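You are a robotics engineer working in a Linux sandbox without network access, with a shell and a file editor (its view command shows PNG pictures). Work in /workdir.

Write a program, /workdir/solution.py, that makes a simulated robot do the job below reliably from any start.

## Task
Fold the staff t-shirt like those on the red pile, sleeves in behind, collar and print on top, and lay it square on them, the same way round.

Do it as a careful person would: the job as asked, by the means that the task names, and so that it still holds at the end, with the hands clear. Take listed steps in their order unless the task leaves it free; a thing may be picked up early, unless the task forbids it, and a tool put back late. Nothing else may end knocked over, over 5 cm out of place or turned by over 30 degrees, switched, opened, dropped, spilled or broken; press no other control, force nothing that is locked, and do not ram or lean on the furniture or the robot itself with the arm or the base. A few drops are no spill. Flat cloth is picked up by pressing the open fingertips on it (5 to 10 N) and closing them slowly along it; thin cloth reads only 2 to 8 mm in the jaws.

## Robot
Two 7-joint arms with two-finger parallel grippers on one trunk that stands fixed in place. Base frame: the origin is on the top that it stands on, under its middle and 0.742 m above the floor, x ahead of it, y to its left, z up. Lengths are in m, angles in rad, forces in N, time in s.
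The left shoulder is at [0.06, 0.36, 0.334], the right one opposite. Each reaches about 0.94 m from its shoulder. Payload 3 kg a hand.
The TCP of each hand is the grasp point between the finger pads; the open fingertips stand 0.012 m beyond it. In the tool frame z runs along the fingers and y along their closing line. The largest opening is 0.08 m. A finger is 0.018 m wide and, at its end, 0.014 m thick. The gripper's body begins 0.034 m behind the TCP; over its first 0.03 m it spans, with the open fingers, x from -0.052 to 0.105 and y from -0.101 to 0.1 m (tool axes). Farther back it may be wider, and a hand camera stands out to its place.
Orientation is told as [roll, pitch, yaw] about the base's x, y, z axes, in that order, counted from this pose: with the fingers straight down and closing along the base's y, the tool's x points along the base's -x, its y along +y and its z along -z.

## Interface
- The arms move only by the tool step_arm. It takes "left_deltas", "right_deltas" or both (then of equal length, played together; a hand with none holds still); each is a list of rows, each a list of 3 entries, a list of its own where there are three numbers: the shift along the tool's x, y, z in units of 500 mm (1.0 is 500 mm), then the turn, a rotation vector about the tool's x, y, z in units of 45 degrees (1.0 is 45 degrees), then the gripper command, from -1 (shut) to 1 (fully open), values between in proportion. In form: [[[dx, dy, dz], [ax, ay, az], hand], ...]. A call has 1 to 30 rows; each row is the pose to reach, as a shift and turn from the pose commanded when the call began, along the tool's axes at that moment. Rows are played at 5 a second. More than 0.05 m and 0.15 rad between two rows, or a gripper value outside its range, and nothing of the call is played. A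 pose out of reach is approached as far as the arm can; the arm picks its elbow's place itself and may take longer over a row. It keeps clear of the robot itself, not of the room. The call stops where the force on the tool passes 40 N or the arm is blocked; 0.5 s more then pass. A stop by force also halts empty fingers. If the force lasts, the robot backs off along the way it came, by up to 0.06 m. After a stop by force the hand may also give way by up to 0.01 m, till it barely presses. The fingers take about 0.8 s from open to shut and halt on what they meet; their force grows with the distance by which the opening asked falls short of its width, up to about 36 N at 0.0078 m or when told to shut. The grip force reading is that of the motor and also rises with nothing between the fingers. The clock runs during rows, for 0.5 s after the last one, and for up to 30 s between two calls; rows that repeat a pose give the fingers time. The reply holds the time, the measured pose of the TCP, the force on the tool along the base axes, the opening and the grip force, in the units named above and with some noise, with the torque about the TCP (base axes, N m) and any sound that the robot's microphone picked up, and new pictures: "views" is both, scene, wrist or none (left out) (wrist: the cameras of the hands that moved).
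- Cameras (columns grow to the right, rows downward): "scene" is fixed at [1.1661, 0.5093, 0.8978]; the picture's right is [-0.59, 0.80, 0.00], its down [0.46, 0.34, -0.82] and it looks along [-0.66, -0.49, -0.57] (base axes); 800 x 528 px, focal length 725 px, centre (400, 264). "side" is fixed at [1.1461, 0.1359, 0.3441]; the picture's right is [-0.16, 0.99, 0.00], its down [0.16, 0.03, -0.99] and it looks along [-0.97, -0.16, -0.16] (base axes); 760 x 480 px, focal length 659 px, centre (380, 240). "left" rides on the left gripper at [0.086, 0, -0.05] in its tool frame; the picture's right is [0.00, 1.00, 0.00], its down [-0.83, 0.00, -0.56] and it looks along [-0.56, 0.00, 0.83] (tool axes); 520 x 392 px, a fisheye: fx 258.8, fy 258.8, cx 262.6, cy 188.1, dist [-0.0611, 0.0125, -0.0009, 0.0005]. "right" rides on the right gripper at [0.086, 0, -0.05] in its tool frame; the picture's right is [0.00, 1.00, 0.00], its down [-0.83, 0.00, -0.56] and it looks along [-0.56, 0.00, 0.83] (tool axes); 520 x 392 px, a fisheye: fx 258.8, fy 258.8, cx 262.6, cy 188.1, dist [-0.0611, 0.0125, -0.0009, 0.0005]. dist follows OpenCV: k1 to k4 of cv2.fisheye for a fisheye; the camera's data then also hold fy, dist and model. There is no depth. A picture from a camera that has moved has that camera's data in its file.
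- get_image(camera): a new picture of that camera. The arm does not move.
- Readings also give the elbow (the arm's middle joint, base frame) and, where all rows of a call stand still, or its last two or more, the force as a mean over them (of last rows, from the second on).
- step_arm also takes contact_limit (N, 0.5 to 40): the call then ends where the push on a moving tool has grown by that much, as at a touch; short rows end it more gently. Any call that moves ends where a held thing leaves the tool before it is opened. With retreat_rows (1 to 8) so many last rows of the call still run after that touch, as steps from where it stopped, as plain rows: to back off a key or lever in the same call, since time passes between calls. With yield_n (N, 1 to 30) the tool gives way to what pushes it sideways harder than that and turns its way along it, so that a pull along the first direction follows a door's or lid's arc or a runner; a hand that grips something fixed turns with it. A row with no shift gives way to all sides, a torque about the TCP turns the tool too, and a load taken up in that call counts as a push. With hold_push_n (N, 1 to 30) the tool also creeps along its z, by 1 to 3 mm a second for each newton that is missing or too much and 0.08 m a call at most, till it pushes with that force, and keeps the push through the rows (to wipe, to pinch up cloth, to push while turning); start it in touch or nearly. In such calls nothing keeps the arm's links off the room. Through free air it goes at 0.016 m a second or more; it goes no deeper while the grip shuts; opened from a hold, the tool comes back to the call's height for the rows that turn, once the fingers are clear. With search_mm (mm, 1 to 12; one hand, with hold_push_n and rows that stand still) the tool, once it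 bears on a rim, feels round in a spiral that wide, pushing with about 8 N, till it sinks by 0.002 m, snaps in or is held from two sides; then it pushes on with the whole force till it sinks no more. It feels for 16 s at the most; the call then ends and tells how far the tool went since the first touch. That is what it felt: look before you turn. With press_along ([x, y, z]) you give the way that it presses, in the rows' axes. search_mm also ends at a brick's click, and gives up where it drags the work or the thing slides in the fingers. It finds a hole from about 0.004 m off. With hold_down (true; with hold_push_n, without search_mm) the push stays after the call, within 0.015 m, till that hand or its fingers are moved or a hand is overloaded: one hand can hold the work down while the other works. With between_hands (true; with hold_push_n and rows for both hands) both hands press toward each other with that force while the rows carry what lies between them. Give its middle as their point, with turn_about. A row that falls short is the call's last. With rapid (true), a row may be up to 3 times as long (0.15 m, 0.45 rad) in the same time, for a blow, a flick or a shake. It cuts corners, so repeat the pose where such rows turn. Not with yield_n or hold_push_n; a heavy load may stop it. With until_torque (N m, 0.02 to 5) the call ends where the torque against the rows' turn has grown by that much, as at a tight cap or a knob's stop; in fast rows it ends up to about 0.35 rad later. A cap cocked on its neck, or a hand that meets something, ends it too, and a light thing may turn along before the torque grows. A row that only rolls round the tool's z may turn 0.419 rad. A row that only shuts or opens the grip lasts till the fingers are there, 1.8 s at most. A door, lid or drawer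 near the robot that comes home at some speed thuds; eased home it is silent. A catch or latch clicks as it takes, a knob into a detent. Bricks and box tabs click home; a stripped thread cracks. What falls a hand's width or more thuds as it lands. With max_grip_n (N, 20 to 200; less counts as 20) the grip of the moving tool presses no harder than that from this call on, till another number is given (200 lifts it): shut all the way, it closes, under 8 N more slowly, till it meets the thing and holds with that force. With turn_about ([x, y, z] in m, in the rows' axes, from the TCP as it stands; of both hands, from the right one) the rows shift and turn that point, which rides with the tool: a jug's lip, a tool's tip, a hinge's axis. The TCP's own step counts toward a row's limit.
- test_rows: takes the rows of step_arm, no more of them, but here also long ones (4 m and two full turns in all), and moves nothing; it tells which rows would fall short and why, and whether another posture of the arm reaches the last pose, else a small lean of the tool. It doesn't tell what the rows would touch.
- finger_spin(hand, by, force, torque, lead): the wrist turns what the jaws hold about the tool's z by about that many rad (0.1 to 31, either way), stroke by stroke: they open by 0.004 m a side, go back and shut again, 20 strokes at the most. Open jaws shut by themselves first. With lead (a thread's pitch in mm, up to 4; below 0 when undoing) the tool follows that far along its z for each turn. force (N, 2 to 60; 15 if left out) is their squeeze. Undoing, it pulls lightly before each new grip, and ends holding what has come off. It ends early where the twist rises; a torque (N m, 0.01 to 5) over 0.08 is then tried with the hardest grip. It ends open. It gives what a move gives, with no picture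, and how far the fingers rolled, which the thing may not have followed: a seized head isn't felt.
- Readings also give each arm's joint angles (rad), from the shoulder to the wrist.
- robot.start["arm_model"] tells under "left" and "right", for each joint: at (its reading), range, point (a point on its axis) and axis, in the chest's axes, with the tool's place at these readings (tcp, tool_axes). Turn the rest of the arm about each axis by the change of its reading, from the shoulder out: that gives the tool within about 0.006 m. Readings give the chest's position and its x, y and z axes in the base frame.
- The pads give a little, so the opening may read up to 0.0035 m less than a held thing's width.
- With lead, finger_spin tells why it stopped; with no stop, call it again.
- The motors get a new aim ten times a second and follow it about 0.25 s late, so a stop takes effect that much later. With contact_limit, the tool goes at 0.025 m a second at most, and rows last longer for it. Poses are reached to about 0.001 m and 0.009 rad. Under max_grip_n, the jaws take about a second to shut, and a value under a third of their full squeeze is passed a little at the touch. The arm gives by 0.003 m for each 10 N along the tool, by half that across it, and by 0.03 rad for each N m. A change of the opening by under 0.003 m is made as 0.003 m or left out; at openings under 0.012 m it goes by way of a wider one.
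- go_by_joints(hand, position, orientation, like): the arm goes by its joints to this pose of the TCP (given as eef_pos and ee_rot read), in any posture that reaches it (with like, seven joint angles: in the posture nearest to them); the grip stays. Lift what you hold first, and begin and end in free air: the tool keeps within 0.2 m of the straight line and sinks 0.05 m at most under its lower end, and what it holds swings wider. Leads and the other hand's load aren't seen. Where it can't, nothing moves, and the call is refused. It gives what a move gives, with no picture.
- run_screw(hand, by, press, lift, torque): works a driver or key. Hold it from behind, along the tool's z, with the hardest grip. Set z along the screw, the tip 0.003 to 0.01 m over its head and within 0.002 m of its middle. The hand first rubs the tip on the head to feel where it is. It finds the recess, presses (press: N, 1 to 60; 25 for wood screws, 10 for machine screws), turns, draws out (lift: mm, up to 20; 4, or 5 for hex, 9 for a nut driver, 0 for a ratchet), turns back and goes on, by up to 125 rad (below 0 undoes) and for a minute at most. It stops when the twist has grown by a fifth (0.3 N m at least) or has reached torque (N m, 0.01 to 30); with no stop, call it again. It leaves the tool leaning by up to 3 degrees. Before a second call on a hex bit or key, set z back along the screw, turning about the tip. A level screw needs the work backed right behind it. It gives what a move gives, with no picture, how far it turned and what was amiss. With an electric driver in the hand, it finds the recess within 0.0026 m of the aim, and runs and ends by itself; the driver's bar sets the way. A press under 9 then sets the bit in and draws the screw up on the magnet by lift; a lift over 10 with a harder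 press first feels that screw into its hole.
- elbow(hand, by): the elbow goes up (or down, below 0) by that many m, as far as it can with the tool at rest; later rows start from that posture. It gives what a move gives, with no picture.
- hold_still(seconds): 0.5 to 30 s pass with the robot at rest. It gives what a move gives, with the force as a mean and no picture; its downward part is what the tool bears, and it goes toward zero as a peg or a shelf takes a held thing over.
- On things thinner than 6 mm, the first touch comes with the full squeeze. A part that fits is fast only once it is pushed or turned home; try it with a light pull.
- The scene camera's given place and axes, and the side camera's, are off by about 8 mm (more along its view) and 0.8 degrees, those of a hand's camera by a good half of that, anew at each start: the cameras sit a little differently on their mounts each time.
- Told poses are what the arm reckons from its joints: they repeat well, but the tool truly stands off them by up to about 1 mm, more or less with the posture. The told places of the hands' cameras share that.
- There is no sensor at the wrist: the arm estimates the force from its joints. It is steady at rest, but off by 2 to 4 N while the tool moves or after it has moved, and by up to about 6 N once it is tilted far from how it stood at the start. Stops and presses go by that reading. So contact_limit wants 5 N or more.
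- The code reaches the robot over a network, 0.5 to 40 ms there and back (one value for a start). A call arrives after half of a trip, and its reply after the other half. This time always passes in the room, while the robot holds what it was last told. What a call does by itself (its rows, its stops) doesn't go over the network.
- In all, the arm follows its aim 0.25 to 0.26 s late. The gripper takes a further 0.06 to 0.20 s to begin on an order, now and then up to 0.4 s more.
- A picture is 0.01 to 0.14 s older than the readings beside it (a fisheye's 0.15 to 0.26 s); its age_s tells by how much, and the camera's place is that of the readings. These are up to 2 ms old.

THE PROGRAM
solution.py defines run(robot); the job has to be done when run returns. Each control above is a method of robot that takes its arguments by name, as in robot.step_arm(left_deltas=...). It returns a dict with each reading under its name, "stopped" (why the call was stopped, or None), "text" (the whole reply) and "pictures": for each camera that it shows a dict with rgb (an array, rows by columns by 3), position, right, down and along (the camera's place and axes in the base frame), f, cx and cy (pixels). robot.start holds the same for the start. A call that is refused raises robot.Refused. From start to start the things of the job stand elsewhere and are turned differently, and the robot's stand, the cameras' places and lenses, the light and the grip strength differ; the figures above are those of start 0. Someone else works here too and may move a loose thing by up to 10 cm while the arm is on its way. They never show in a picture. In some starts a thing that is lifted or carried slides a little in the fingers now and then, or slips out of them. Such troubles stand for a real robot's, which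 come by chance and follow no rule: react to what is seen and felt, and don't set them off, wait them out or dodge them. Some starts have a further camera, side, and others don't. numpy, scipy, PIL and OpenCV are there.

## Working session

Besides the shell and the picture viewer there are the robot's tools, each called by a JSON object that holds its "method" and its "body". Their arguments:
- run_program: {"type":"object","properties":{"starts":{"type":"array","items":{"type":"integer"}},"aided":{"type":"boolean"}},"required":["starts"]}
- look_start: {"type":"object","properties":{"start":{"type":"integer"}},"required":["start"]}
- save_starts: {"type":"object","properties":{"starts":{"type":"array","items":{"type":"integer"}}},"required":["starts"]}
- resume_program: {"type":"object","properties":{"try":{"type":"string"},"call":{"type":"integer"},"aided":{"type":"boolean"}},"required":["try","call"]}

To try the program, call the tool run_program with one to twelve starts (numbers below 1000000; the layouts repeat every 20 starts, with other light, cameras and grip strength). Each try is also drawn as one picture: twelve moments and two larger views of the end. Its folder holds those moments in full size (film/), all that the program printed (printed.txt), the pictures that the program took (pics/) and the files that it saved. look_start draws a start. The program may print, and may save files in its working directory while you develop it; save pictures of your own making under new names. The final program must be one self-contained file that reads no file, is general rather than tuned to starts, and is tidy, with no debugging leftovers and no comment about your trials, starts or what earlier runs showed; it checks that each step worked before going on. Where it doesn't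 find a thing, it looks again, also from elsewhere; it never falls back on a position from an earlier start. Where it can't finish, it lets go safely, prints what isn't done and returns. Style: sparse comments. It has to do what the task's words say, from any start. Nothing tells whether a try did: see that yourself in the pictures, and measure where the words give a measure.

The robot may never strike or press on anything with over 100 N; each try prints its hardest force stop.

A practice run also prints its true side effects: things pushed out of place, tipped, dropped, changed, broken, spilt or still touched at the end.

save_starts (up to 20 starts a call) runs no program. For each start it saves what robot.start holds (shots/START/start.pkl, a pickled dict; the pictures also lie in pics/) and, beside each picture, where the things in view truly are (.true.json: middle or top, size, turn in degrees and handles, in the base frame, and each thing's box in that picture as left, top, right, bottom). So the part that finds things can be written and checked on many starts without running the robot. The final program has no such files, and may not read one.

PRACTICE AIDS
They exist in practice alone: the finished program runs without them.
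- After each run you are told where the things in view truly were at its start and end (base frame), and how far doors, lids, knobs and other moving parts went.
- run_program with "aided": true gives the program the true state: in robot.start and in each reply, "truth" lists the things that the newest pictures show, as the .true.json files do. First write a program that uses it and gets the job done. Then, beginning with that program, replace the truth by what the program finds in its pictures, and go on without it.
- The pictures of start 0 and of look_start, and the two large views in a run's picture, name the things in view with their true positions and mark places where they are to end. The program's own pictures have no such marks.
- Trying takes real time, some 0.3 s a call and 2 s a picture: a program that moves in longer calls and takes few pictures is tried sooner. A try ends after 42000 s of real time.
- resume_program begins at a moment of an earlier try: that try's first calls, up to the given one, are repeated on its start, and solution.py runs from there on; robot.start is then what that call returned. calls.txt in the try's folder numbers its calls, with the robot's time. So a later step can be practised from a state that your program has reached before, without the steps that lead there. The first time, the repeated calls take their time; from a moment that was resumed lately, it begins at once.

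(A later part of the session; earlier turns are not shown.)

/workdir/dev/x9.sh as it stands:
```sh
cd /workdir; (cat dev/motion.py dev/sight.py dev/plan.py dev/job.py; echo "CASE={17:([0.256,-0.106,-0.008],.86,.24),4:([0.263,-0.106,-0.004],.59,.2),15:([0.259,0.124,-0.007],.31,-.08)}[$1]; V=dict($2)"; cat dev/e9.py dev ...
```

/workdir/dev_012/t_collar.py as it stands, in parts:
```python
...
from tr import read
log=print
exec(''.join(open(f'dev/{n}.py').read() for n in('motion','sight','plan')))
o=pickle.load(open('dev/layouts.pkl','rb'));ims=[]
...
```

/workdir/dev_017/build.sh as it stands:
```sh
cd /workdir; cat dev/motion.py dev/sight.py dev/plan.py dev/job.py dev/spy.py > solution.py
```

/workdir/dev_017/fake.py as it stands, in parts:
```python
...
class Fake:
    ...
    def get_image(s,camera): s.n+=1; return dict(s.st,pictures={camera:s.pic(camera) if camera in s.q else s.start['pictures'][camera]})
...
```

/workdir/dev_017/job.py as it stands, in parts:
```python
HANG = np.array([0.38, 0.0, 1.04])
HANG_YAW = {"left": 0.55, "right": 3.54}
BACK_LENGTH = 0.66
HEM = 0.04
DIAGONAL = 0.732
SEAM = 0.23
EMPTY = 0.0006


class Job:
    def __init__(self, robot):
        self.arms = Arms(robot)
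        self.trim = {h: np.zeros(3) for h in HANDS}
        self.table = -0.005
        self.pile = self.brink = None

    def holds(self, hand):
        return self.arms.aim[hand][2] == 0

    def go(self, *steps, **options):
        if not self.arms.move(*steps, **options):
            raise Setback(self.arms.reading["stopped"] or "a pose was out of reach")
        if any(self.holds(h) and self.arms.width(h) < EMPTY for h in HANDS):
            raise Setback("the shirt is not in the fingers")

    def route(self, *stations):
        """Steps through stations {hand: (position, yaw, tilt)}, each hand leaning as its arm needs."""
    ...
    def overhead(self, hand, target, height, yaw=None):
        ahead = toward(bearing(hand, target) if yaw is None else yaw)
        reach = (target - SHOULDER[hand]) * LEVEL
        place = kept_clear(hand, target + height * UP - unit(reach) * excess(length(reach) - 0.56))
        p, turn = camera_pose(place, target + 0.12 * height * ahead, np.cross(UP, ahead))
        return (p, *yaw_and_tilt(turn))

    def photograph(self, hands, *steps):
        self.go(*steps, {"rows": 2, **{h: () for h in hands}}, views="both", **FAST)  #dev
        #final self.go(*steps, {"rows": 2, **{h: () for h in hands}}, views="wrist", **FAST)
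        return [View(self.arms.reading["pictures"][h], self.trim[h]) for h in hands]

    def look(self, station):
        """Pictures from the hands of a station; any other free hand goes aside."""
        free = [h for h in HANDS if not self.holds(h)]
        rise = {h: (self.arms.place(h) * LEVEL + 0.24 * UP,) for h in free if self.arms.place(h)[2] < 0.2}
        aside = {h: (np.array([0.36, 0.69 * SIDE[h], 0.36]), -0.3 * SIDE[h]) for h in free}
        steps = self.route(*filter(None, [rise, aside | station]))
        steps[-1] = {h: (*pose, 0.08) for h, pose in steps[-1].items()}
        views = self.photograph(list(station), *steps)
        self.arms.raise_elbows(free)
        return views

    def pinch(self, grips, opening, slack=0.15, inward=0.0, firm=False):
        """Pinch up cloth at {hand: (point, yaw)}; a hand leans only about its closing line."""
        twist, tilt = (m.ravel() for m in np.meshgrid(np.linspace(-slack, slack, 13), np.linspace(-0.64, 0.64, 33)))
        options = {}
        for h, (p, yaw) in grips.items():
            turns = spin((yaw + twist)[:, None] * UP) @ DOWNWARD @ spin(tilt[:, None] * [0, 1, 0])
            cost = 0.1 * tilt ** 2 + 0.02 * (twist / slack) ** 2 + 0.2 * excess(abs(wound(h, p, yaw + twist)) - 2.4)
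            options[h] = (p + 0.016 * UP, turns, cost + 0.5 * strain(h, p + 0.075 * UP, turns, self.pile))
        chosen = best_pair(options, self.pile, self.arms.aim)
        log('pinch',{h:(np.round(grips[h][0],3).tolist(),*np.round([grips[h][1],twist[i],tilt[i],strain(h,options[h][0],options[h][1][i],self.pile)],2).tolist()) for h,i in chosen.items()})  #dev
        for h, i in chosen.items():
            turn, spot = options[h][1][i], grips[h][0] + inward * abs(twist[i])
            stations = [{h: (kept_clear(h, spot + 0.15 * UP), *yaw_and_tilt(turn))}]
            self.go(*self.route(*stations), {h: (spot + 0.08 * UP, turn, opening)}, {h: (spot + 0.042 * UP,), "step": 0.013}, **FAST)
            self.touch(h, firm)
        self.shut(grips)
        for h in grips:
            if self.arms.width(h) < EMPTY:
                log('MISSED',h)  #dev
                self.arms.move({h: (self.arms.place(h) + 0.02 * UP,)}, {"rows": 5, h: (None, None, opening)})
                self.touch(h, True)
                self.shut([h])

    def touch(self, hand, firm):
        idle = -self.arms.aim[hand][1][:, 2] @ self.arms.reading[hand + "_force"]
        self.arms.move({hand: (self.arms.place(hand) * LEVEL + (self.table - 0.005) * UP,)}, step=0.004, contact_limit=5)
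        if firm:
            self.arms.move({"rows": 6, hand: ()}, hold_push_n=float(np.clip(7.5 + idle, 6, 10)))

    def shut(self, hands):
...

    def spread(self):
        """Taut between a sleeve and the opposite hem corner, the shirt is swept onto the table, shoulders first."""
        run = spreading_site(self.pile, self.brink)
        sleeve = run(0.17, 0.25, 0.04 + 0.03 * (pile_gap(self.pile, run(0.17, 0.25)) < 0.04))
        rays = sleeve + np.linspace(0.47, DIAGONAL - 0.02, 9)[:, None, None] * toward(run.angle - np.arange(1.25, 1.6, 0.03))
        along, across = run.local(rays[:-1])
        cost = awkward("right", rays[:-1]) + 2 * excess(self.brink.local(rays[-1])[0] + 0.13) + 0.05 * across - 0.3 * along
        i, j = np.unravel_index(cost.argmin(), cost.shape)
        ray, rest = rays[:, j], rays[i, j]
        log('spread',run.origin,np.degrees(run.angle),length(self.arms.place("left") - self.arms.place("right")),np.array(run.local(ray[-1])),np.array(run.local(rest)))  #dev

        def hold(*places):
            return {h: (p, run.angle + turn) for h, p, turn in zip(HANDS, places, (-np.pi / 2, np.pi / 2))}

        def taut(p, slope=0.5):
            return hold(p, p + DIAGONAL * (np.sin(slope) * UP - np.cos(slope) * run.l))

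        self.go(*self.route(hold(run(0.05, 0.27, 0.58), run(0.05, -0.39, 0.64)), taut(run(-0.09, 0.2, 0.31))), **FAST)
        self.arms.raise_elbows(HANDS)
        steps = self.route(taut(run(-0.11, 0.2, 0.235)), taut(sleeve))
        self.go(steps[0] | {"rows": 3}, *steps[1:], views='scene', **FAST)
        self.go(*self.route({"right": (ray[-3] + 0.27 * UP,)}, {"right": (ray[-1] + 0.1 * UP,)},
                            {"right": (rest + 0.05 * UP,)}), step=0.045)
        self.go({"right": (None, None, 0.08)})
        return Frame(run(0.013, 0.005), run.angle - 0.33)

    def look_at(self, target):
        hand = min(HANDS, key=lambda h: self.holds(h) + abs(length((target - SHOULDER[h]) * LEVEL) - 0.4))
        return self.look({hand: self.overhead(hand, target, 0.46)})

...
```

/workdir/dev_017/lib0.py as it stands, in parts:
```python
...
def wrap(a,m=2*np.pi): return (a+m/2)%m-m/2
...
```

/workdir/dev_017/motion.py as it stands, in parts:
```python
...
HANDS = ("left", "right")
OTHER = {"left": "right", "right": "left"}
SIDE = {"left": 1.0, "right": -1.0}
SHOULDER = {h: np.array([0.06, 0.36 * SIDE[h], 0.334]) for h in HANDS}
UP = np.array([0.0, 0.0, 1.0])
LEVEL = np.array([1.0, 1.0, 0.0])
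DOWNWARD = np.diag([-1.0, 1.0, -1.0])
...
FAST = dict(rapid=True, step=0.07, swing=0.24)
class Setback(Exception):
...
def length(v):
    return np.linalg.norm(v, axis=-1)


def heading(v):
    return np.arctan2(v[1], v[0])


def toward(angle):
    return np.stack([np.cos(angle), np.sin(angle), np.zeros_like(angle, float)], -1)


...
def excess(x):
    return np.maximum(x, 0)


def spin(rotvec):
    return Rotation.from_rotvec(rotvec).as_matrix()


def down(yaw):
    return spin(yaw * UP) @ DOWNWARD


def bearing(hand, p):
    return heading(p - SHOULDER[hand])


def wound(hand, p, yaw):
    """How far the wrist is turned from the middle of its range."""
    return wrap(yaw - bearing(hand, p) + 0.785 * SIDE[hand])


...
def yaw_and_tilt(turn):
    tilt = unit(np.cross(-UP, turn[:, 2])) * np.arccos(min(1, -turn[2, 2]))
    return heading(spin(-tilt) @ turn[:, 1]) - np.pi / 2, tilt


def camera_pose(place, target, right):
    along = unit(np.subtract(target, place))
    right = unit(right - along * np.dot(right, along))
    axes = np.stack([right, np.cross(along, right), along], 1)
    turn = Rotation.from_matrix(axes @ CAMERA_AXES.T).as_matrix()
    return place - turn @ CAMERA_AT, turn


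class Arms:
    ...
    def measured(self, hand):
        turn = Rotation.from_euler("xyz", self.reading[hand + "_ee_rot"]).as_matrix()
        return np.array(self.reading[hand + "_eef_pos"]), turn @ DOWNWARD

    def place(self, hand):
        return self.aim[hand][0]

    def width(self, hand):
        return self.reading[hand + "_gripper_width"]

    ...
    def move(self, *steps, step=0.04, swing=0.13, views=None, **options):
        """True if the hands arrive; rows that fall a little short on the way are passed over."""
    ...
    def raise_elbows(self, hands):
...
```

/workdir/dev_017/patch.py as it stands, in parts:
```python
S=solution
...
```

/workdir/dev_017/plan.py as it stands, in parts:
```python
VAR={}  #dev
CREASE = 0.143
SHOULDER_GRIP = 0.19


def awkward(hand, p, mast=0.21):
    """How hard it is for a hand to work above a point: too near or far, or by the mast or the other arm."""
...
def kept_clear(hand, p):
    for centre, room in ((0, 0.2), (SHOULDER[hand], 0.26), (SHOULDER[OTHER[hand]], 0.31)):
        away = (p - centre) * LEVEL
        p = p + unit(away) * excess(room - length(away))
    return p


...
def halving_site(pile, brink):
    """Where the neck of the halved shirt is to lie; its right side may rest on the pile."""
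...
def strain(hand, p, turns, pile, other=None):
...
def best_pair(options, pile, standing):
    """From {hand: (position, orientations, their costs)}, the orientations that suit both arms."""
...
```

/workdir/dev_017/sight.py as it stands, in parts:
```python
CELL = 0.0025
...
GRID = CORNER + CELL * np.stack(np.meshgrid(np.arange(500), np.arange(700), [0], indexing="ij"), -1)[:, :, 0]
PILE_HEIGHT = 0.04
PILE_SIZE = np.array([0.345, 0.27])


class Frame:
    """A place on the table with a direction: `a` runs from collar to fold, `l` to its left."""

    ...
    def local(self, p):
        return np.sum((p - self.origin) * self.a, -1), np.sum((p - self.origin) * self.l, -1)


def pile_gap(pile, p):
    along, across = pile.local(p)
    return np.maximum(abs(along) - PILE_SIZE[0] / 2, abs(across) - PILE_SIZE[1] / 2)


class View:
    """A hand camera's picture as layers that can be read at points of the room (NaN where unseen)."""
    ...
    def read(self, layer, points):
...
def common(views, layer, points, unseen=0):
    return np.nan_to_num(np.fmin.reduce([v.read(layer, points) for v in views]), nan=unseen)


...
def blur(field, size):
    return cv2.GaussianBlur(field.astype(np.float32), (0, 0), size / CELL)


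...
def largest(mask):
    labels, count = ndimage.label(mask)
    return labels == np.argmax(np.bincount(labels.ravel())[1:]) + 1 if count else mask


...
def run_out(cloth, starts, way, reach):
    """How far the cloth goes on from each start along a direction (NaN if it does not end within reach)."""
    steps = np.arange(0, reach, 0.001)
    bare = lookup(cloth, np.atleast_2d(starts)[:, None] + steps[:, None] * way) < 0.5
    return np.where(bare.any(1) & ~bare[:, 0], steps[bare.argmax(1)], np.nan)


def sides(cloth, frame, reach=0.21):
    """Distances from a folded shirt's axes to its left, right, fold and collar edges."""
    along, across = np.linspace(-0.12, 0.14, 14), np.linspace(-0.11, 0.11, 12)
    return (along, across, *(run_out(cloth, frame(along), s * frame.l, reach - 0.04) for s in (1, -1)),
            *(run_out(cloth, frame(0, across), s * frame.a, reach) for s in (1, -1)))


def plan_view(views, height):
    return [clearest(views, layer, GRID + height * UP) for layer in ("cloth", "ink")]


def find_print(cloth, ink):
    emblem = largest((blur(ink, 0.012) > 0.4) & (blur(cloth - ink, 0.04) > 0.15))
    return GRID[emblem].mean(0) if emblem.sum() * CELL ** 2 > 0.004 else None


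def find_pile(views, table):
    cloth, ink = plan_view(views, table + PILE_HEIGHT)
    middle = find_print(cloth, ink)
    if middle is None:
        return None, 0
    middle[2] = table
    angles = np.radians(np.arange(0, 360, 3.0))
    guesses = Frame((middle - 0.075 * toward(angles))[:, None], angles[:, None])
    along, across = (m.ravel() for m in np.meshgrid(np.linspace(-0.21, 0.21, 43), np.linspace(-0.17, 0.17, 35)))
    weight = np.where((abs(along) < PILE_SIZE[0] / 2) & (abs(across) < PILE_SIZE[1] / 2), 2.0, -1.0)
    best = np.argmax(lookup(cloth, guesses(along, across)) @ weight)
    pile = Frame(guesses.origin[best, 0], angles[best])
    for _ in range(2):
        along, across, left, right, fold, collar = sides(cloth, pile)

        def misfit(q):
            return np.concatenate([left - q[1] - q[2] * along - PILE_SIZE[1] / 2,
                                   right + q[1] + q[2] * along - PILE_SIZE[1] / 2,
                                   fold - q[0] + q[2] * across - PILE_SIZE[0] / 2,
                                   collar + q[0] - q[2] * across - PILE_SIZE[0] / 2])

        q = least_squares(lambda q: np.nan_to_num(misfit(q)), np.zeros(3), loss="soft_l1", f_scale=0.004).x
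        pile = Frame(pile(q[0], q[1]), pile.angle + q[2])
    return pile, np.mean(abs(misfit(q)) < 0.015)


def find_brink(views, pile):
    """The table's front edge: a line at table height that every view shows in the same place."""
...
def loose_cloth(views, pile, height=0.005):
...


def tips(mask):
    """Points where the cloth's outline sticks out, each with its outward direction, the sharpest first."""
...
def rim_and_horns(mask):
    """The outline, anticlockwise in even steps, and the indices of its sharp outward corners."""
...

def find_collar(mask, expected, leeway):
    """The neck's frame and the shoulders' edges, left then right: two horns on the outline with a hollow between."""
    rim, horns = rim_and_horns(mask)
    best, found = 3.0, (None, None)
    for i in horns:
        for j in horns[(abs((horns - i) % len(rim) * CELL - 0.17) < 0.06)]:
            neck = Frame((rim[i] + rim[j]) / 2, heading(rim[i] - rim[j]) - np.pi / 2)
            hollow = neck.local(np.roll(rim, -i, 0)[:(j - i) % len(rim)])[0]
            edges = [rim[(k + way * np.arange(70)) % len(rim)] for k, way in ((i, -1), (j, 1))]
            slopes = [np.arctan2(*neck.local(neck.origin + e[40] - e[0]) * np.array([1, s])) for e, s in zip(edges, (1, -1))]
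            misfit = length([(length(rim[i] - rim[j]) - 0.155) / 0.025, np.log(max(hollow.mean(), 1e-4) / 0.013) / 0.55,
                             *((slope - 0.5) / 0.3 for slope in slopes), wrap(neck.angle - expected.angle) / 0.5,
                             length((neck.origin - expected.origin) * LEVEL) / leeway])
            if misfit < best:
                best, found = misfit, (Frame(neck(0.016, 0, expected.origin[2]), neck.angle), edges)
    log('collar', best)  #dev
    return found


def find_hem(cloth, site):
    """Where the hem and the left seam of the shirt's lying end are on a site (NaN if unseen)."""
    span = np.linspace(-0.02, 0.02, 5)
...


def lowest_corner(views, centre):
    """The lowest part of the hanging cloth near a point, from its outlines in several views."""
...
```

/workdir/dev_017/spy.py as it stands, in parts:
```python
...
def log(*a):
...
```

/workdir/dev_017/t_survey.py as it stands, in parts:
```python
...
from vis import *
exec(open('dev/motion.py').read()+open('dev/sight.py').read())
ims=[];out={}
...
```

```bash
cd /workdir && cat > /tmp/new.py <<'E'
s=open('dev/job.py').read()
head=s[:s.index('    def look(self, station):')]
head=head.replace("HEM = 0.04\n","HEM = 0.052\n").replace("EMPTY = 0.0006\n",
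"""EMPTY = 0.0006
BOTH_LAYERS = 0.0055
ATTEMPTS = 6
LOOKOUTS = np.array([[(0.5, 0.3, 0), (0.4, -0.14, 0)], [(0.35, 0.62, 0), (0.45, -0.5, 0)], [(0.62, 0.2, 0), (0.3, -0.2, 0)]])
""").replace("""        self.pile = self.brink = None
""","""        self.pile = self.brink = None
        self.neck = None
        self.by_corner = False
        self.attempt = 0
""").replace("""    def go(self, *steps, **options):""","""    def has_cloth(self, hand):
        return self.holds(hand) and EMPTY <= self.arms.width(hand) < 0.025

    def insist(self, complaint, errors, limits):
        \"\"\"Limits widen a little with each attempt.\"\"\"
        log('insist',complaint,np.array(errors,float),np.array(limits))  #dev
        if np.any(np.greater(errors, np.multiply(limits, 1 + 0.1 * self.attempt))):
            raise Setback(complaint)
        if VAR.get('force','#') in complaint: VAR.pop('force'); raise Setback('FORCED '+complaint)  #dev

    def go(self, *steps, **options):""").replace("self.holds(h) and self.arms.width(h) < EMPTY for","self.holds(h) and not self.has_cloth(h) for")
body='''    def look(self, station):
        """Pictures from the hands of a station; any other free hand goes aside."""
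        free = [h for h in HANDS if not self.holds(h)]
        rise = {h: (self.arms.place(h) * LEVEL + 0.24 * UP,) for h in free if self.arms.place(h)[2] < 0.2}
        aside = {h: (np.array([0.36, 0.69 * SIDE[h], 0.36]), -0.3 * SIDE[h]) for h in free}
        steps = self.route(*filter(None, [rise, aside | station]))
        steps[-1] = {h: (*pose, 0.08) for h, pose in steps[-1].items()}
        views = self.photograph(list(station), *steps) if station else self.go(*steps, **FAST)
        self.arms.raise_elbows(free)
        return views

    def look_at(self, target):
        hand = min(HANDS, key=lambda h: self.holds(h) + abs(length((target - SHOULDER[h]) * LEVEL) - 0.4))
        return self.look({hand: self.overhead(hand, target, 0.46)})

    def search(self, name, find):
        views = []
        for left, right in LOOKOUTS:
            views += self.look({"left": self.overhead("left", left, 0.58), "right": self.overhead("right", right, 0.62)})
            found = find(views)
            if found is not None:
                return found, views
        raise Setback(f"{name} is not in view")

    def pinch(self, grips, opening, slack=0.15, inward=0.0, thickness=EMPTY):
        """Pinch up cloth at {hand: (point, yaw)}; a hand leans only about its closing line."""
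        twist, tilt = (m.ravel() for m in np.meshgrid(np.linspace(-slack, slack, 13), np.linspace(-0.64, 0.64, 33)))
        options = {}
        for h, (p, yaw) in grips.items():
            p = p * LEVEL + (self.table + PILE_HEIGHT * (pile_gap(self.pile, p) < 0.02) + 0.016) * UP
            turns = spin((yaw + twist)[:, None] * UP) @ DOWNWARD @ spin(tilt[:, None] * [0, 1, 0])
            cost = 0.1 * tilt ** 2 + 0.02 * (twist / slack) ** 2 + 0.2 * excess(abs(wound(h, p, yaw + twist)) - 2.4)
            options[h] = (p, turns, cost + 0.5 * strain(h, p + 0.06 * UP, turns, self.pile))
        chosen = best_pair(options, self.pile, self.arms.aim)
        log('pinch',{h:(np.round(options[h][0]-.016*UP,3).tolist(),*np.round([grips[h][1],twist[i],tilt[i],strain(h,options[h][0],options[h][1][i],self.pile)],2).tolist()) for h,i in chosen.items()})  #dev
        for h, i in chosen.items():
            spot, turn = options[h][0] + inward * abs(twist[i]), options[h][1][i]
            steps = self.route({h: (kept_clear(h, spot + 0.134 * UP), *yaw_and_tilt(turn))})
            self.go(*steps, {h: (spot + 0.064 * UP, turn, opening)}, {h: (spot + 0.026 * UP,), "step": 0.013}, **FAST)
            self.touch(h)
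        if thickness == EMPTY:
            self.shut(grips)
        for h in grips:
            for again in range(2):
                if self.holds(h) and self.arms.width(h) >= thickness:
                    break
                if self.holds(h):
                    log('MISSED',h)  #dev
                    self.arms.move({h: (None, None, opening + 0.01 * again)})
                self.press_and_shut(h)
        self.go()

    def touch(self, hand):
        self.idle[hand] = -self.arms.aim[hand][1][:, 2] @ self.arms.reading[hand + "_force"]
        self.arms.move({hand: (self.arms.place(hand) * LEVEL + (self.table - 0.005) * UP,)}, step=0.004, contact_limit=5)

    def press_and_shut(self, hand):
        push = float(np.clip(8 + self.idle[hand], 6.5, 10))
        if not self.arms.move({"rows": 5, hand: ()}, {hand: (None, None, 0.0)}, hold_push_n=push, views='both'):
            self.shut([hand])

    def shut(self, hands):
        for _ in range(3):
            if self.arms.move({h: (None, None, 0.0) for h in hands}, views='both'):
                return

    def locate_pile(self):
        """Seen from two opposite ways, the print also shows how far each camera sits off its told place."""
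        rough, survey = self.search("the pile", lambda views: find_pile(views, self.table))
        target = rough(0.03, 0, PILE_HEIGHT)
        views = [self.look({"right": self.overhead("right", target, 0.44, bearing("right", target) + turn)})[0]
                 for turn in (-0.6, np.pi - 0.6)]
        views += self.look({"left": self.overhead("left", rough(0.07), 0.48)})
        marks = [find_print(*plan_view([v], self.table + PILE_HEIGHT), rough(PILE_PRINT)) for v in views]
        if any(mark is None for mark in marks) or np.ptp(marks, axis=0).max() > 0.06:
            raise Setback("the views of the pile do not agree")
        for h, i in (("right", 0), ("left", 2)):
            self.trim[h] += ((marks[0] + marks[1]) / 2 - marks[i]) @ views[i].axes
        piles = [find_pile([View(v.camera, self.trim["right"])], self.table) or rough for v in views[:2]]
        log('trim',self.trim,*[(p.origin.round(4),round(np.degrees(p.angle),1),0) for p in piles])  #dev
        self.pile = Frame((piles[0].origin + piles[1].origin) / 2, heading(piles[0].a + piles[1].a))
        self.brink = find_brink(survey[:2], rough)

    def pinch_tip(self):
        """The left hand takes the heap by a tip that sticks out; returns the heap's middle."""
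        heap, _ = self.search("the shirt", lambda views: loose_cloth(views, self.pile))
        found = sorted(tips(heap), key=lambda t: self.brink.local(t[0])[0] > 0.01)
        tip, out = found[self.attempt // 2 % len(found)]
        heap = loose_cloth(self.look({"left": self.overhead("left", tip - 0.03 * out, 0.42)}), self.pile)
        if heap is None:
            raise Setback("the shirt is no longer where it was seen")
        tip, out = min(tips(heap), key=lambda t: length(t[0] - tip))
        self.by_corner = not self.attempt
        self.pinch({"left": (GRID[heap][length(GRID[heap] - tip) < 0.04].mean(0), heading(-out))}, 0.06, slack=1.1)
        if not self.attempt:
            self.table = self.pile.origin[2] = self.arms.place("left")[2] - 0.016
        return GRID[heap].mean(0)

    def pinch_beside_collar(self):
        neck, self.neck, self.by_corner = self.neck, Frame(self.neck(0.025), self.neck.angle), False
        self.look({})
        self.pinch({"left": (neck(0.012, 0.095), neck.angle)}, 0.05, slack=0.9)

    def hang(self, hand, middle):
        self.neck = None
        self.look({})
        p, tilt = self.arms.place(hand), 1.45 * toward(bearing(hand, HANG) - np.pi / 2)
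        self.go(*self.route({hand: ((p + middle) / 2 * LEVEL + max(p[2], 0.25) * UP,)},
                            {hand: (middle * LEVEL + max(p[2], 0.65) * UP, HANG_YAW[hand])},
                            {hand: (HANG, HANG_YAW[hand], tilt)}), **FAST)

    def take_lowest(self, hand):
        eye, ways = HANG * LEVEL + 0.265 * UP, toward(-SIDE[hand] * np.radians([92, 148, 120]))
        poses = [camera_pose(eye - 0.31 * way, eye + 0.065 * UP, np.cross(UP, way)) for way in ways]
        for lower in (0, 0.22):
            if lower:
                self.go({OTHER[hand]: (HANG - lower * UP,)})
            corner = lowest_corner([self.photograph([hand], {hand: pose})[0] for pose in poses], eye + 0.035 * UP)
            log('corner',corner)  #dev
            if corner is not None:
                break
        else:
            raise Setback("no hanging corner is in view")
        way = ways[-1]
        turn, spot = spin(1.6 * np.cross(way, UP)) @ down(heading(way)), corner + 0.024 * UP
        self.go({hand: (spot - 0.11 * way, turn)}, {hand: (spot + 0.008 * way,), "step": 0.025}, **FAST)
        self.go({hand: (None, None, 0.0)})
        return length(self.arms.place(OTHER[hand]) - spot)

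    def hand_over(self, hand, span):
        """The upper hand goes down past the lower one and lets go."""
        def ends(slope):
            arm = (span / 2 - 0.025) * np.array([0, np.cos(slope), SIDE[hand] * np.sin(slope)])
            return {h: (HANG - 0.4 * UP + SIDE[h] * arm, -SIDE[h] * np.pi / 2) for h in HANDS}

        self.go(*self.route(ends(0), ends(-0.7)), views='scene', **FAST)
        self.go({hand: (None, None, 0.08)})

    def take_diagonal(self):
        """The lowest point of a hanging shirt is a corner; hung by a corner, it is the opposite one."""
        middle, hand = HANG, "right" if self.holds("right") else "left"
        if not self.holds(hand) and self.neck:
            self.pinch_beside_collar()
        elif not self.holds(hand):
            middle = self.pinch_tip()
        for _ in range(3):
            self.hang(hand, middle)
            span = self.take_lowest(OTHER[hand])
            log('span',span)  #dev
            if self.by_corner and span > 0.66:
                return
            self.hand_over(hand, span)
            hand, middle, self.by_corner = OTHER[hand], HANG, True
        raise Setback("the shirt does not hang free")

''' + s[s.index('    def spread(self):'):s.index('    def look_at(self')] + '''    def look_at_collar(self, site):
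        cloth = loose_cloth(self.look_at(site(0.05, -0.01)), self.pile)
        found = None if cloth is None else find_collar(cloth, site)
        if not found:
            if self.attempt % 2:
                self.go({"left": (None, None, 0.08)})
            raise Setback("the collar does not lie open")
        self.neck, edges = found
        log('neck',self.neck.origin,np.degrees(self.neck.angle),np.array(site.local(self.neck.origin)),*[e[58] for e in edges])  #dev
        return edges

    def release_sleeve(self, edge):
        """Drawn out along the shoulder's edge first, the sleeve takes its pleat off the shoulder."""
        seam, p = Frame(edge[0], heading(edge[50] - edge[5])), self.arms.place("left")
        along, across = seam.local(p)
        log('sleeve',along,across)  #dev
        self.go({"left": (seam(max(along, 0.258), min(across, -0.022), p[2]),)}, step=0.015)
        self.go({"left": (None, None, 0.08)})

    def take_shoulders(self, site, next_site):
        self.release_sleeve(self.look_at_collar(site)[0])
        grips, flips, i = {}, {}, round(0.145 / CELL)
        for h, edge in zip(HANDS, self.look_at_collar(site)):
            inward = heading(edge[i + 6] - edge[i - 12]) - SIDE[h] * np.pi / 2
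            p = edge[i] + 0.018 * toward(inward)
            poses = (p, inward), (next_site(SHOULDER_DROP, SIDE[h] * SHOULDER_GRIP), next_site.angle)
            flips[h] = min((0, np.pi * (h == "left")), key=lambda flip: np.ptp([0, *(wound(h, q, yaw + flip) for q, yaw in poses)]))
            grips[h] = (p, inward + flips[h])
        self.by_corner = False
        self.pinch(grips, 0.05, slack=0.7, inward=0.022 * self.neck.a)
        log("flips",flips)  #dev
        return flips

    def halve(self, site, flips):
        """Hanging by its shoulders, the shirt is laid down hem first and then back over itself."""
        log('halve',site.origin,np.degrees(site.angle))  #dev

        def hold(along, up, tilt=0.35):
            return {h: (site(along, SIDE[h] * SHOULDER_GRIP, up), site.angle + flips[h], tilt * site.l) for h in HANDS}

        self.neck, planned, site = None, site, Frame(site(HEM, 0.022), site.angle)
        hanging = hold(0.08, 0.69, 0)
        rise = {h: (kept_clear(h, 0.8 * self.arms.place(h) + 0.2 * hanging[h][0] + 0.1 * UP),) for h in HANDS}
        self.go(*self.route(rise, hanging), **FAST)
        self.go(*self.route(hold(-0.03, 0.671)), {"rows": 5}, views='scene')
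        self.arms.raise_elbows(HANDS)
        self.go(*self.route(hold(-0.03, 0.626), hold(0.12, 0.561), hold(0.24, 0.441)), step=0.03)
        corner = find_hem(common(self.photograph(HANDS), "cloth", GRID + (self.table + 0.004) * UP, unseen=1), planned)
        offset = np.nan_to_num(corner - (HEM, SEAM))
        shift = np.clip(offset, -0.04, (0.02, 0.04))
        site = Frame(planned(*shift), site.angle)
        log('hem',corner,site.origin)  #dev
        self.insist("the hem does not lie straight", abs(offset - shift), 0.022)
        end = hold(SHOULDER_DROP, 0.025, 0.4)
        for p, _, _ in end.values():
            p[2] += np.interp(pile_gap(self.pile, p), [0.04, 0.12, 0.14], [PILE_HEIGHT + 0.008, 0.012, 0])
        above = {h: (p + 0.015 * site.a + 0.05 * UP, *turn) for h, (p, *turn) in end.items()}
        self.go(*self.route(hold(0.395, 0.311, 0), hold(0.195, 0.21, 0.4), above, end), step=0.03, views='scene')
        self.go({h: (self.arms.place(h) - 0.005 * SIDE[h] * site.l,) for h in HANDS}, {h: (None, None, 0.04) for h in HANDS})
        self.neck = site

    def take_crease(self):
        """Both hands pinch the two layers where the left side is to fold under."""
        site = self.neck
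        views = self.look_at(site(0.17, 0.03))
        cloth, ink = plan_view(views, self.table + 0.012)
        middle, mask = find_print(cloth, ink, site(PRINT)), loose_cloth(views, self.pile)
        if middle is None or mask is None:
            # Face down, its left shoulder lies on the right.
            self.neck = None if mask is None else Frame(site(0, -0.19), site.angle)
            raise Setback("the print is not on top")
        rim, horns = rim_and_horns(mask)
        expected = Frame(middle, site.angle)(HORN[0] - PRINT, HORN[1])
        horn = min(rim[horns], key=lambda p: length(p - expected), default=middle)
        log('horn',np.array(site.local(horn)),np.array(site.local(middle)))  #dev
        self.insist("the chest does not lie flat", np.abs(Frame(expected, site.angle).local(horn)), (0.022, 0.04))
        angle = heading(middle - horn) + np.arcsin(HORN[1] / length(middle - horn))
        shirt = self.neck = Frame(Frame(horn, angle)(*-HORN, self.table), angle)
        fold = 0.15 + np.median(np.nan_to_num(run_out(cloth, shirt(0.15, CREASE + np.linspace(-0.02, 0.02, 5)), shirt.a, 0.28)))
        log('crease',shirt.origin,np.degrees(wrap(shirt.angle-site.angle)),np.array(site.local(shirt.origin)),fold,0.15+run_out(cloth, shirt(0.15, [-.14,0,.14]), shirt.a, 0.28),shirt.local(middle)[0])  #dev
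        self.insist("the halved shirt is not as long as the pile", abs(fold - PILE_SIZE[0]), 0.024)
        near = np.clip(shirt.local(site(HEM + 0.026, CREASE))[0], 0.06, 0.088)
        grips = {"right": (shirt(near, CREASE), shirt.angle), "left": (shirt(fold - 0.03, CREASE), shirt.angle + np.pi)}
        self.pinch(grips, 0.064, thickness=BOTH_LAYERS)
        return fold

    def follow_pile(self):
        """The pile may have been moved since it was measured."""
        views = self.photograph(["right"])
        seen = find_pile(views, self.table, self.pile(PILE_PRINT))
        log('follow',seen and (np.round(self.pile.local(seen.origin),4),np.degrees(wrap(seen.angle-self.pile.angle))))  #dev
        if seen and length(seen.origin - self.pile.origin) + 0.2 * abs(wrap(seen.angle - self.pile.angle)) > 0.03:
            self.pile = seen

    def lay_on_pile(self, fold):
        """Hanging by one crease, the shirt tucks its far side under as it is laid out and back."""
        shirt, self.neck = Frame(self.neck(fold / 2), self.neck.angle), None
        along = {h: shirt.local(self.arms.place(h))[0] + SIDE[h] * VAR['t'] for h in HANDS}
        lean = {h: yaw_and_tilt(self.arms.aim[h][1])[1] @ shirt.l + VAR['lean'] * (h == "right") for h in HANDS}

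        def hold(across, up, tilt=0.0, share=1.0):
            turn = wrap(self.pile.angle - shirt.angle + 1) - 1
            f = Frame(shirt.origin + share * (self.pile.origin - shirt.origin), shirt.angle + share * turn)
            station = {h: (f(along[h], across, PILE_HEIGHT + up), f.angle + np.pi * (h == "left"), lean[h] * f.l - tilt * f.a)
                       for h in HANDS}
            for h, (p, _, _) in station.items():
                for _ in range(50):
                    p += 0.003 * (length(p - SHOULDER[h]) > 0.925) * np.sign((SHOULDER[h] - p) @ f.l) * f.l
            return station

        self.go(*self.route(hold(0.0, 0.3, share=0)), views='scene')
        self.go(*self.route(*[hold(0.03 + 0.21 * s, 0.54, share=s) for s in (0.15, 0.6, 1)]), views='both')
        self.follow_pile()
        self.go(*self.route(hold(0.16, 0.54)), step=0.025)
        self.arms.raise_elbows(HANDS)
        self.go(*self.route(hold(0.095, 0.515)), {"rows": 3}, step=0.02)
        self.go(*self.route(hold(-0.05, 0.38), hold(-0.14, 0.29)), step=0.025, views='both')
        self.go(*self.route(hold(0.015, 0.13, 0.3), hold(0.122, 0.03, 0.5)), step=0.025, views='both')
        self.go({h: (None, None, 0.035) for h in HANDS})
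        self.neck = Frame(self.pile(-fold / 2), self.pile.angle)
        self.go({h: (self.arms.place(h) - 0.07 * self.arms.aim[h][1][:, 2],) for h in HANDS}, step=0.02)

    def check_pile(self, fold):
        views = self.look({"right": self.overhead("right", self.pile.origin, 0.5)})
        self.arms.robot.get_image(camera='side') if 'side' in self.arms.robot.start['pictures'] else 0  #dev
        cloth, ink = plan_view(views, self.table + PILE_HEIGHT + 0.013)
        middle = find_print(cloth, ink, self.neck(PRINT))
        if middle is None:
            raise Setback("the print is not on top of the pile")
        self.insist("the shirt is not in the middle of the pile", np.abs(np.subtract(self.neck.local(middle), (PRINT, 0))), (0.02, 0.025))
        reach = [np.nan_to_num(side, nan=1).max() for side in sides(cloth, self.pile, 0.26)[2:]]
        self.insist("the shirt sticks out over the pile", reach - PILE_SIZE[[1, 1, 0, 0]] / 2, (0.028, 0.028, 0.024, 0.03))

    def fold_shirt(self):
        if not self.pile:
            self.locate_pile()
        self.take_diagonal()
        site = halving_site(self.pile, self.brink)
        self.halve(site, self.take_shoulders(self.spread(), site))
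        fold = self.take_crease()
        self.lay_on_pile(fold)
        self.check_pile(fold)

    def regroup(self):
        """After a setback at most one hand keeps the shirt, and none if it still lies as last seen."""
        keeper = None if self.neck else next(filter(self.has_cloth, HANDS), None)
        self.arms.move({h: (None, None, 0.08) for h in HANDS if h != keeper})

    def let_go(self):
        for hand in filter(self.holds, HANDS):
            spot = halving_site(self.pile, self.brink)(0.12, 0.1)
            self.arms.move(*self.route(*({hand: (spot + height * UP, HANG_YAW[hand])} for height in (0.85, 0.12))))
            self.arms.move({hand: (None, None, 0.08)})
        self.look({})


XS=[(.36,.183),(.405,.124),(.311,.008),(.412,.079),(.311,-.072),(.421,-.047),(.391,.128),(.398,-.067),(.376,.064),(.424,.104),(.314,.011),(.383,.114),(.333,.055),(.396,.184),(.352,.025),(.374,.199),(.303,.069),(.3,-.039),(.444,.007),(.495,.132)]  #dev
def run(robot):
    dev_setup(robot)  #dev
    job = Job(robot)
    for job.attempt in range(ATTEMPTS):
        try:
            job.fold_shirt()
            dev_after(job)  #dev
            return
        except (Setback, robot.Refused) as setback:
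            print(f"Attempt {job.attempt + 1}: {setback}.")
            log('SETBACK',job.attempt,setback)  #dev
            with suppress(robot.Refused):
                job.regroup()
    with suppress(Setback, robot.Refused):
        job.let_go()
    print("Not done: the shirt does not lie neatly folded on the pile.")
'''
head=head.replace("        self.table = -0.005\n","        self.idle = dict.fromkeys(HANDS, 0.0)\n        self.table = -0.005\n")
open('dev/job.py','w').write(head+body)

s=open('dev/sight.py').read()
s=s.replace("PILE_SIZE = np.array([0.345, 0.27])\n","PILE_SIZE = np.array([0.345, 0.27])\nPILE_PRINT = 0.083\nPRINT = 0.238\nHORN = np.array([-0.016, 0.0775])\n")
s=s.replace('''def find_print(cloth, ink):
    emblem = largest((blur(ink, 0.012) > 0.4) & (blur(cloth - ink, 0.04) > 0.15))
''','''def find_print(cloth, ink, near=None):
    within = near is None or length((GRID - near) * LEVEL) < 0.17
    emblem = largest((blur(ink, 0.012) > 0.4) & (blur(cloth - ink, 0.04) > 0.15) & within)
''')
s=s.replace("def find_pile(views, table):","def find_pile(views, table, near=None):").replace("middle = find_print(cloth, ink)\n","middle = find_print(cloth, ink, near)\n").replace("return None, 0","return None")
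s=s.replace("    return pile, np.mean(abs(misfit(q)) < 0.015)\n","    log('fit',np.mean(abs(misfit(q)) < 0.015))  #dev\n    return pile if np.mean(abs(misfit(q)) < 0.015) > 0.45 else None\n")
s=s.replace("def find_collar(mask, expected, leeway):","def find_collar(mask, expected):").replace("/ leeway]","/ 0.08]").replace("best, found = 3.0, (None, None)","best, found = 3.0, None")
open('dev/sight.py','w').write(s)
s=open('dev/plan.py').read()
s=s.replace("SHOULDER_GRIP = 0.19\n","SHOULDER_GRIP = 0.195\nSHOULDER_DROP = 0.057\n")
open('dev/plan.py','w').write(s)
E
python3 /tmp/new.py; cat dev/fake.py dev/patch.py; cat dev/t_survey.py
```

```text
# kinematic dry run with a rough IK: catches exceptions, over-long rows, joint limits
import sys,pickle,json,os,glob,numpy as np,cv2
sys.path.insert(0,'/workdir/dev'); import vis
from scipy.spatial.transform import Rotation as Rot
from scipy.optimize import least_squares
R0=np.diag([-1.,1,-1])
def rod(a,t):
    K=np.array([[0,-a[2],a[1]],[a[2],0,-a[0]],[-a[1],a[0],0]]); return np.eye(3)+np.sin(t)*K+(1-np.cos(t))*K@K
def fk(m,q):
    R=np.eye(3);t=np.zeros(3);A=[];P=[]
    for a,p,d in zip(m['axis'],m['point'],q-np.array(m['at'])):
        a=np.array(a)/np.linalg.norm(a);p=np.array(p)+[0,0,.334];A.append(R@a);P.append(R@p+t)
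        r=rod(a,d); t=t+R@(p-r@p); R=R@r
    p=R@(np.array(m['tcp'])+[0,0,.334])+t;A=np.array(A);P=np.array(P)
    return p,R@np.array(m['tool_axes']).T,np.vstack([np.cross(A,p-P).T,A.T]),P
def ik(m,q,p,R):
    lo,hi=np.array(m['range']).T;lo[3]=.55;mid=(lo+hi)/2
    for i in range(25):
        a,b,J,_=fk(m,q);e=np.r_[p-a,Rot.from_matrix(R@b.T).as_rotvec()]
        u=(q-mid)/(hi-mid); W=np.diag(np.maximum(1-u**4,.01)); Ji=W@J.T@np.linalg.inv(J@W@J.T+2e-4*np.eye(6))
        dq=Ji@e+(np.eye(7)-Ji@J)@(-.05*u**5-.02*u*[0,0,1,0,0,0,0])*(i<8); q=np.clip(q+dq/max(1,abs(dq).max()/.2),lo,hi)
        if i>8 and np.linalg.norm(e)<1e-3: break
    return q,np.linalg.norm(e[:3]),np.linalg.norm(e[3:])
class Fake:
    class Refused(Exception): pass
    def __init__(s,n):
        s.start=pickle.load(open(f'/workdir/shots/{n}/start.pkl','rb')); s.start['truth']=json.load(open(f'/workdir/shots/{n}/pics/000_scene.true.json'))['things']
        s.st=dict(s.start); s.st.pop('truth'); s.st['pictures']={}; s.n=0; s.q={h:np.array(s.start[h+'_joint angles']) for h in('left','right')}; s.z=s.start['truth'][1]['foot_top_z'][0]-.02
        s.src=[vis.load(glob.glob(f'/workdir/runs/00[89]_start{n}')[0]+'/c001_'+h) for h in('left','right')]
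    def pose(s,h): return np.array(s.st[h+'_eef_pos']),Rot.from_euler('xyz',s.st[h+'_ee_rot']).as_matrix()@R0
    def pic(s,h):
        c=dict(s.start['pictures'][h]);p,R=s.pose(h);c['position']=p+R@solution.CAMERA_AT;c['right'],c['down'],c['along']=(R@solution.CAMERA_AXES).T
        v,u=np.indices((392,520));x,y=(u-c['cx'])/c['f'],(v-c['cy'])/c['fy'];td=np.hypot(x,y)+1e-9;t=td.copy()
        for i in range(6): t=td/np.polyval([*c['dist'][::-1],1],t*t)
        d=np.stack([np.sin(t)*x/td,np.sin(t)*y/td,np.cos(t)],-1)@np.array([c['right'],c['down'],c['along']])
        P=c['position']+d*((c['position'][2]-.01)/np.maximum(-d[...,2],1e-3))[...,None];src=s.src[1];uv=vis.project(src,P).astype('f')
        c['rgb']=cv2.remap(src['rgb'],uv[...,0],uv[...,1],1);return c
    def step_arm(s,rapid=False,**k):
        s.n+=1; s.st['pictures']={}; s.st['stopped']=None
        for h in('left','right'):
            rows=k.get(h+'_deltas')
            if not rows: continue
            assert len(rows)<=30; json.dumps(rows)
            p,R=s.pose(h)
            d=np.array([[0,0,0]]+[r[0] for r in rows])*.5; w=Rot.from_rotvec(np.array([[0,0,0]]+[r[1] for r in rows])*np.pi/4)
            m=3 if rapid else 1
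            assert np.linalg.norm(np.diff(d,axis=0),axis=1).max()<=.05*m and (w[:-1].inv()*w[1:]).magnitude().max()<=.15*m
            assert all(abs(r[2])<=1 for r in rows); bad=[]
            for i in range(1,len(d)):
                s.q[h],e,f=ik(s.start['arm_model'][h],s.q[h],p+R@d[i],R@w[i].as_matrix())
                if e>.005 or f>.03: bad.append((i,round(e,3),round(f,2),np.round(p+R@d[i],2).tolist(),np.round(s.q[h],1).tolist()))
            if bad: print('  IK',s.n,[f.name for f in __import__('traceback').extract_stack()][3:-4],h,len(bad),*map(str,max(bad,key=lambda b:b[1]+.1*b[2])))
            e=p+R@d[-1]
            if k.get('contact_limit') or k.get('hold_push_n'): e[2]=s.z+.016; s.st['stopped']='touch' if k.get('contact_limit') else None
            s.st[h+'_eef_pos']=list(e); s.st[h+'_ee_rot']=list(Rot.from_matrix(R@w[-1].as_matrix()@R0).as_euler('xyz')); n=len(rows)
            s.st[h+'_gripper_width']=max(.005,(rows[-1][2]+1)*.04); s.st[h+'_joint angles']=np.round(s.q[h],2).tolist()
            if k.get('views') in('both','wrist'): s.st['pictures'][h]=s.pic(h)
        s.st['time_s']+=n*.2+.5
        return dict(s.st)
    def get_image(s,camera): s.n+=1; return dict(s.st,pictures={camera:s.pic(camera) if camera in s.q else s.start['pictures'][camera]})
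    def hold_still(s,seconds): s.n+=1; return dict(s.st)
os.makedirs('/tmp/fk',exist_ok=True); os.chdir('/tmp/fk'); sys.path.insert(0,'/workdir')
import solution,time
if os.path.exists('/workdir/dev/patch.py'): exec(open('/workdir/dev/patch.py').read())
for n in sys.argv[1:]:
    t=time.time(); f=Fake(n); solution.run(f); print(n,round(f.st['time_s']),f.n,round(time.time()-t,1))
S=solution
S.lowest_corner=lambda v,a:np.array([.39,.02,.27])
S.find_collar=lambda m,e,l:(e,[e(-.016+np.arange(70)*.0025*.45,s*(.08+np.arange(70)*.0025*.89))*S.LEVEL for s in(1,-1)])
_o=S.Job.take_crease
def take_crease(s,site):
    ro=S.run_out; S.run_out=lambda *a:np.array([.2]); fp=S.find_print; S.rim_and_horns=lambda m:(np.array([site(-.016,.08)]),[0]); S.find_print=lambda *a:site(.24)
    try: return _o(s,site)
    finally: S.run_out=ro; S.find_print=fp
S.Job.take_crease=take_crease
Fake.elbow=lambda s,**k:dict(s.st)
Fake.go_by_joints=lambda s,**k:dict(s.st)
S.find_hem=lambda c,s:np.array([.02,.22])
import sys,glob,time; sys.path.insert(0,'dev')
from vis import *
exec(open('dev/motion.py').read()+open('dev/sight.py').read())
ims=[];out={}
for s in range(20):
    d=glob.glob(f'runs/00[89]_start{s}')[0]
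    cs=[load(f'{d}/c001_{h}') for h in HANDS]; t0=time.time(); vs=[View(c) for c in cs]
    T=json.load(open(f'shots/{s}/pics/000_scene.true.json'))['things']; zt=T[1]['foot_top_z'][0]-0.02
    pile,ok=find_pile(vs,-0.005); br=find_brink(vs,pile); m=loose_cloth(vs,pile); tp=tips(m)
    p1=find_pile(vs[1:],-0.005)[0]
    e=lambda p:(np.round(np.array(Frame(T[1]['centre'],np.radians(T[1]['yaw']-90)).local(p.origin))*1000),round(np.degrees(wrap(p.angle))+90-T[1]['yaw'],1))
    print(s,round(ok,2),*e(pile),*e(p1),'brink',round(np.degrees(wrap(br.angle)),1),round(br.origin@br.a,3),'tip',np.round(tp[0][0]-T[0]['own_corners'][2],3)[:2],round(time.time()-t0,2))
    out[s]=(pile.origin,pile.angle,br.origin,br.angle,tp[0])
    im=top(cs[0],-0.1,1.0,-0.7,0.9,0.004)[0]; px=lambda p:(int((0.9-p[1])/.004),int((1.0-p[0])/.004))
    for t in np.arange(-0.2,1,0.05): cv2.circle(im,px(br(0,t)),1,(0,255,0),-1)
    cv2.polylines(im,[np.array([px(pile(a*.172,b*.135)) for a,b in((1,1),(1,-1),(-1,-1),(-1,1))])],True,(0,255,255)); cv2.circle(im,px(tp[0][0]),3,(0,0,255),-1); cv2.line(im,px(tp[0][0]),px(tp[0][0]+0.06*tp[0][1]),(0,0,255))
    cv2.putText(im,str(s),(5,20),0,0.7,(0,255,0),2); ims.append(im)
cv2.imwrite('v/a.jpg',grid(ims,5)[...,::-1],[1,90]); pickle.dump(out,open('dev/layouts.pkl','wb'))
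```

```bash
cd /workdir && python3 - <<'E'
s=open('dev/job.py').read()
i=s.index('XS=['); j=s.index('\n',i)+1
xs=s[i:j]; open('dev/job.py','w').write(s[:i]+s[j:])
open('dev/hooks.py','w').write('\n'+xs+'''class Enough(Exception): pass
ATTEMPTS=2
def dev_setup(robot):
    order=[0,7,1,10,6,14,11,18,9,4,19,15]; k=0; n=None
    if robot.shirt:
        n=int(np.argmin(length(np.array(XS)-robot.shirt['centre'][:2]))); k=order.index(n) if n in order else 0
    VAR.clear(); VAR.update(t=(.002,.005)[k//2%2],lean=(.15,.35)[(k//2+k//4)%2],pat=n in(0,7,11,4))
    f={1:'sticks out',10:'sticks out',19:'sticks out',18:'sticks out'}.get(n)
    if f: VAR['force']=f
    log(n,VAR)
_halve=Job.halve
def halve(job,*a):
    if job.attempt: raise Enough
    return _halve(job,*a)
Job.halve=halve
def dev_after(job):
    if not VAR['pat']: return
    A=job.arms
    for q in((-.11,.115),(.14,.115),(.14,-.115),(-.11,-.115)):
        p=job.pile(*q,PILE_HEIGHT); h='right'
        if awkward(h,p)>.04: continue
        yaw=job.pile.angle+np.pi/2*(wound(h,p,job.pile.angle)<.5)
        job.go(*job.route({h:(p+.1*UP,yaw)},{h:(p+.06*UP,yaw)}),**FAST)
        A.move({h:(p+.005*UP,None,.05)},step=.005,contact_limit=5)
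        job.go({h:(p+.1*UP,)},{'rows':3},views='both'); log('pat',q,robot_top(job))
    job.look({"right": job.overhead("right", job.pile.origin, 0.5)})
def robot_top(job): t=job.arms.robot.shirt; return t and (t['top_z'],t['centre'][2])
''')
open('dev/build.sh','w').write('cd /workdir; cat dev/motion.py dev/sight.py dev/plan.py dev/job.py dev/hooks.py dev/spy.py > solution.py\n')
open('dev/patch.py','w').write('''S=solution
S.lowest_corner=lambda v,a:np.array([.39,.02,.29])
S.find_collar=lambda m,e:(e,[e(-.016+np.arange(70)*.0025*.45,s*(.08+np.arange(70)*.0025*.89))*S.LEVEL for s in(1,-1)])
def patched(name,**fake):
    o=getattr(S.Job,name)
    def f(s,*a):
        old={k:getattr(S,k) for k in fake}
        for k,v in fake.items(): setattr(S,k,(lambda v,n:lambda *a:v(n))(v,s.neck))
        try: return o(s,*a)
        finally:
            for k,v in old.items(): setattr(S,k,v)
    setattr(S.Job,name,f)
patched('take_crease',run_out=lambda n:np.array([.2]),rim_and_horns=lambda n:(np.array([n(-.016,.08)*S.LEVEL]),[0]),find_print=lambda n:n(.24)*S.LEVEL,loose_cloth=lambda n:1)
patched('look_at_collar',loose_cloth=lambda n:1)
patched('check_pile',find_print=lambda n:n(.24)*S.LEVEL,sides=lambda n:(0,0,*np.array([[.14],[.14],[.17],[.18]])))
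Fake.elbow=lambda s,**k:dict(s.st)
Fake.go_by_joints=lambda s,**k:dict(s.st)
S.find_hem=lambda c,s:np.array([.04,.22])
''')
s=open('dev/t_survey.py').read()
s=s.replace("exec(open","log=print\nexec(open").replace("pile,ok=find_pile(vs,-0.005)","pile=find_pile(vs,-0.005); ok=0").replace("p1=find_pile(vs[1:],-0.005)[0]","p1=pile").replace("round(time.time()-t0,2))","'over',round(br.local(tp[0][0])[0],3))").replace("log=print","log=lambda *a:print(round(a[1],2),end=' ')")
open('dev/t_survey.py','w').write(s)
E
sh dev/build.sh; python3 dev/t_survey.py | cut -c1-150; python3 dev/fake.py 0 1 10 18 19 7; tail -5 /tmp/fk/log.txt | cut -c1-200
```

```text
1.0 0 0 [-0. -1.] 0.6 [-0. -1.] 0.6 brink 14.1 0.611 tip [0.006 0.017] over -0.082
0.98 1 0 [4. 4.] -0.9 [4. 4.] -0.9 brink 2.1 0.581 tip [-0.016 -0.012] over -0.314
0.62 2 0 [2. 8.] -3.2 [2. 8.] -3.2 brink 48.8 0.387 tip [-0.006 -0.022] over -0.323
1.0 3 0 [ 4. -4.] -1.1 [ 4. -4.] -1.1 brink 8.9 0.59 tip [-0.02  -0.021] over -0.32
0.79 4 0 [ 0. 13.] -2.0 [ 0. 13.] -2.0 brink 46.0 0.376 tip [-0.004  0.02 ] over -0.083
0.44 
0 166 70 14.7
Attempt 1: FORCED the shirt sticks out over the pile.
EXC
1 216 91 17.3
Attempt 1: FORCED the shirt sticks out over the pile.
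EXC
10 213 91 15.5
Attempt 1: FORCED the shirt sticks out over the pile.
EXC
18 213 91 17.6
Attempt 1: FORCED the shirt sticks out over the pile.
EXC
19 217 91 18.1
7 165 70 14.4
pat (-0.11, -0.115) (0.142, 0.041)
# 80 look/photograph t 164.9 l[0.36, 0.69, 0.36] w0.08 r[0.628, -0.36, 0.413] w0.08 ['left', 'right']  
   state ([-0.25, -0.38, -0.53, 2.34, -0.21, 1.14, -0.96], [0.0, 0.0, 0.0]) ([0.07, 0.38, -0.1, 1.29, 0.03, 1.94, -0.02], [0.0, 0.0, 0.0]) real 0.1
# 81 look/raise_elbows t 164.9 l[0.36, 0.69, 0.36] w0.08 ['left', 'right']  
   state ([-0.25, -0.38, -0.53, 2.34, -0.21, 1.14, -0.96], [0.0, 0.0, 0.0]) ([0.07, 0.38, -0.1, 1.29, 0.03, 1.94, -0.02], [0.0, 0.0, 0.0]) real 0.0Traceback (most recent call last):
  File "/workdir/dev/t_survey.py", line 10, in <module>
    pile=find_pile(vs,-0.005); ok=0; br=find_brink(vs,pile); m=loose_cloth(vs,pile); tp=tips(m)
                                        ~~~~~~~~~~^^^^^^^^^
  File "<string>", line 312, in find_brink
AttributeError: 'NoneType' object has no attribute 'angle'
```

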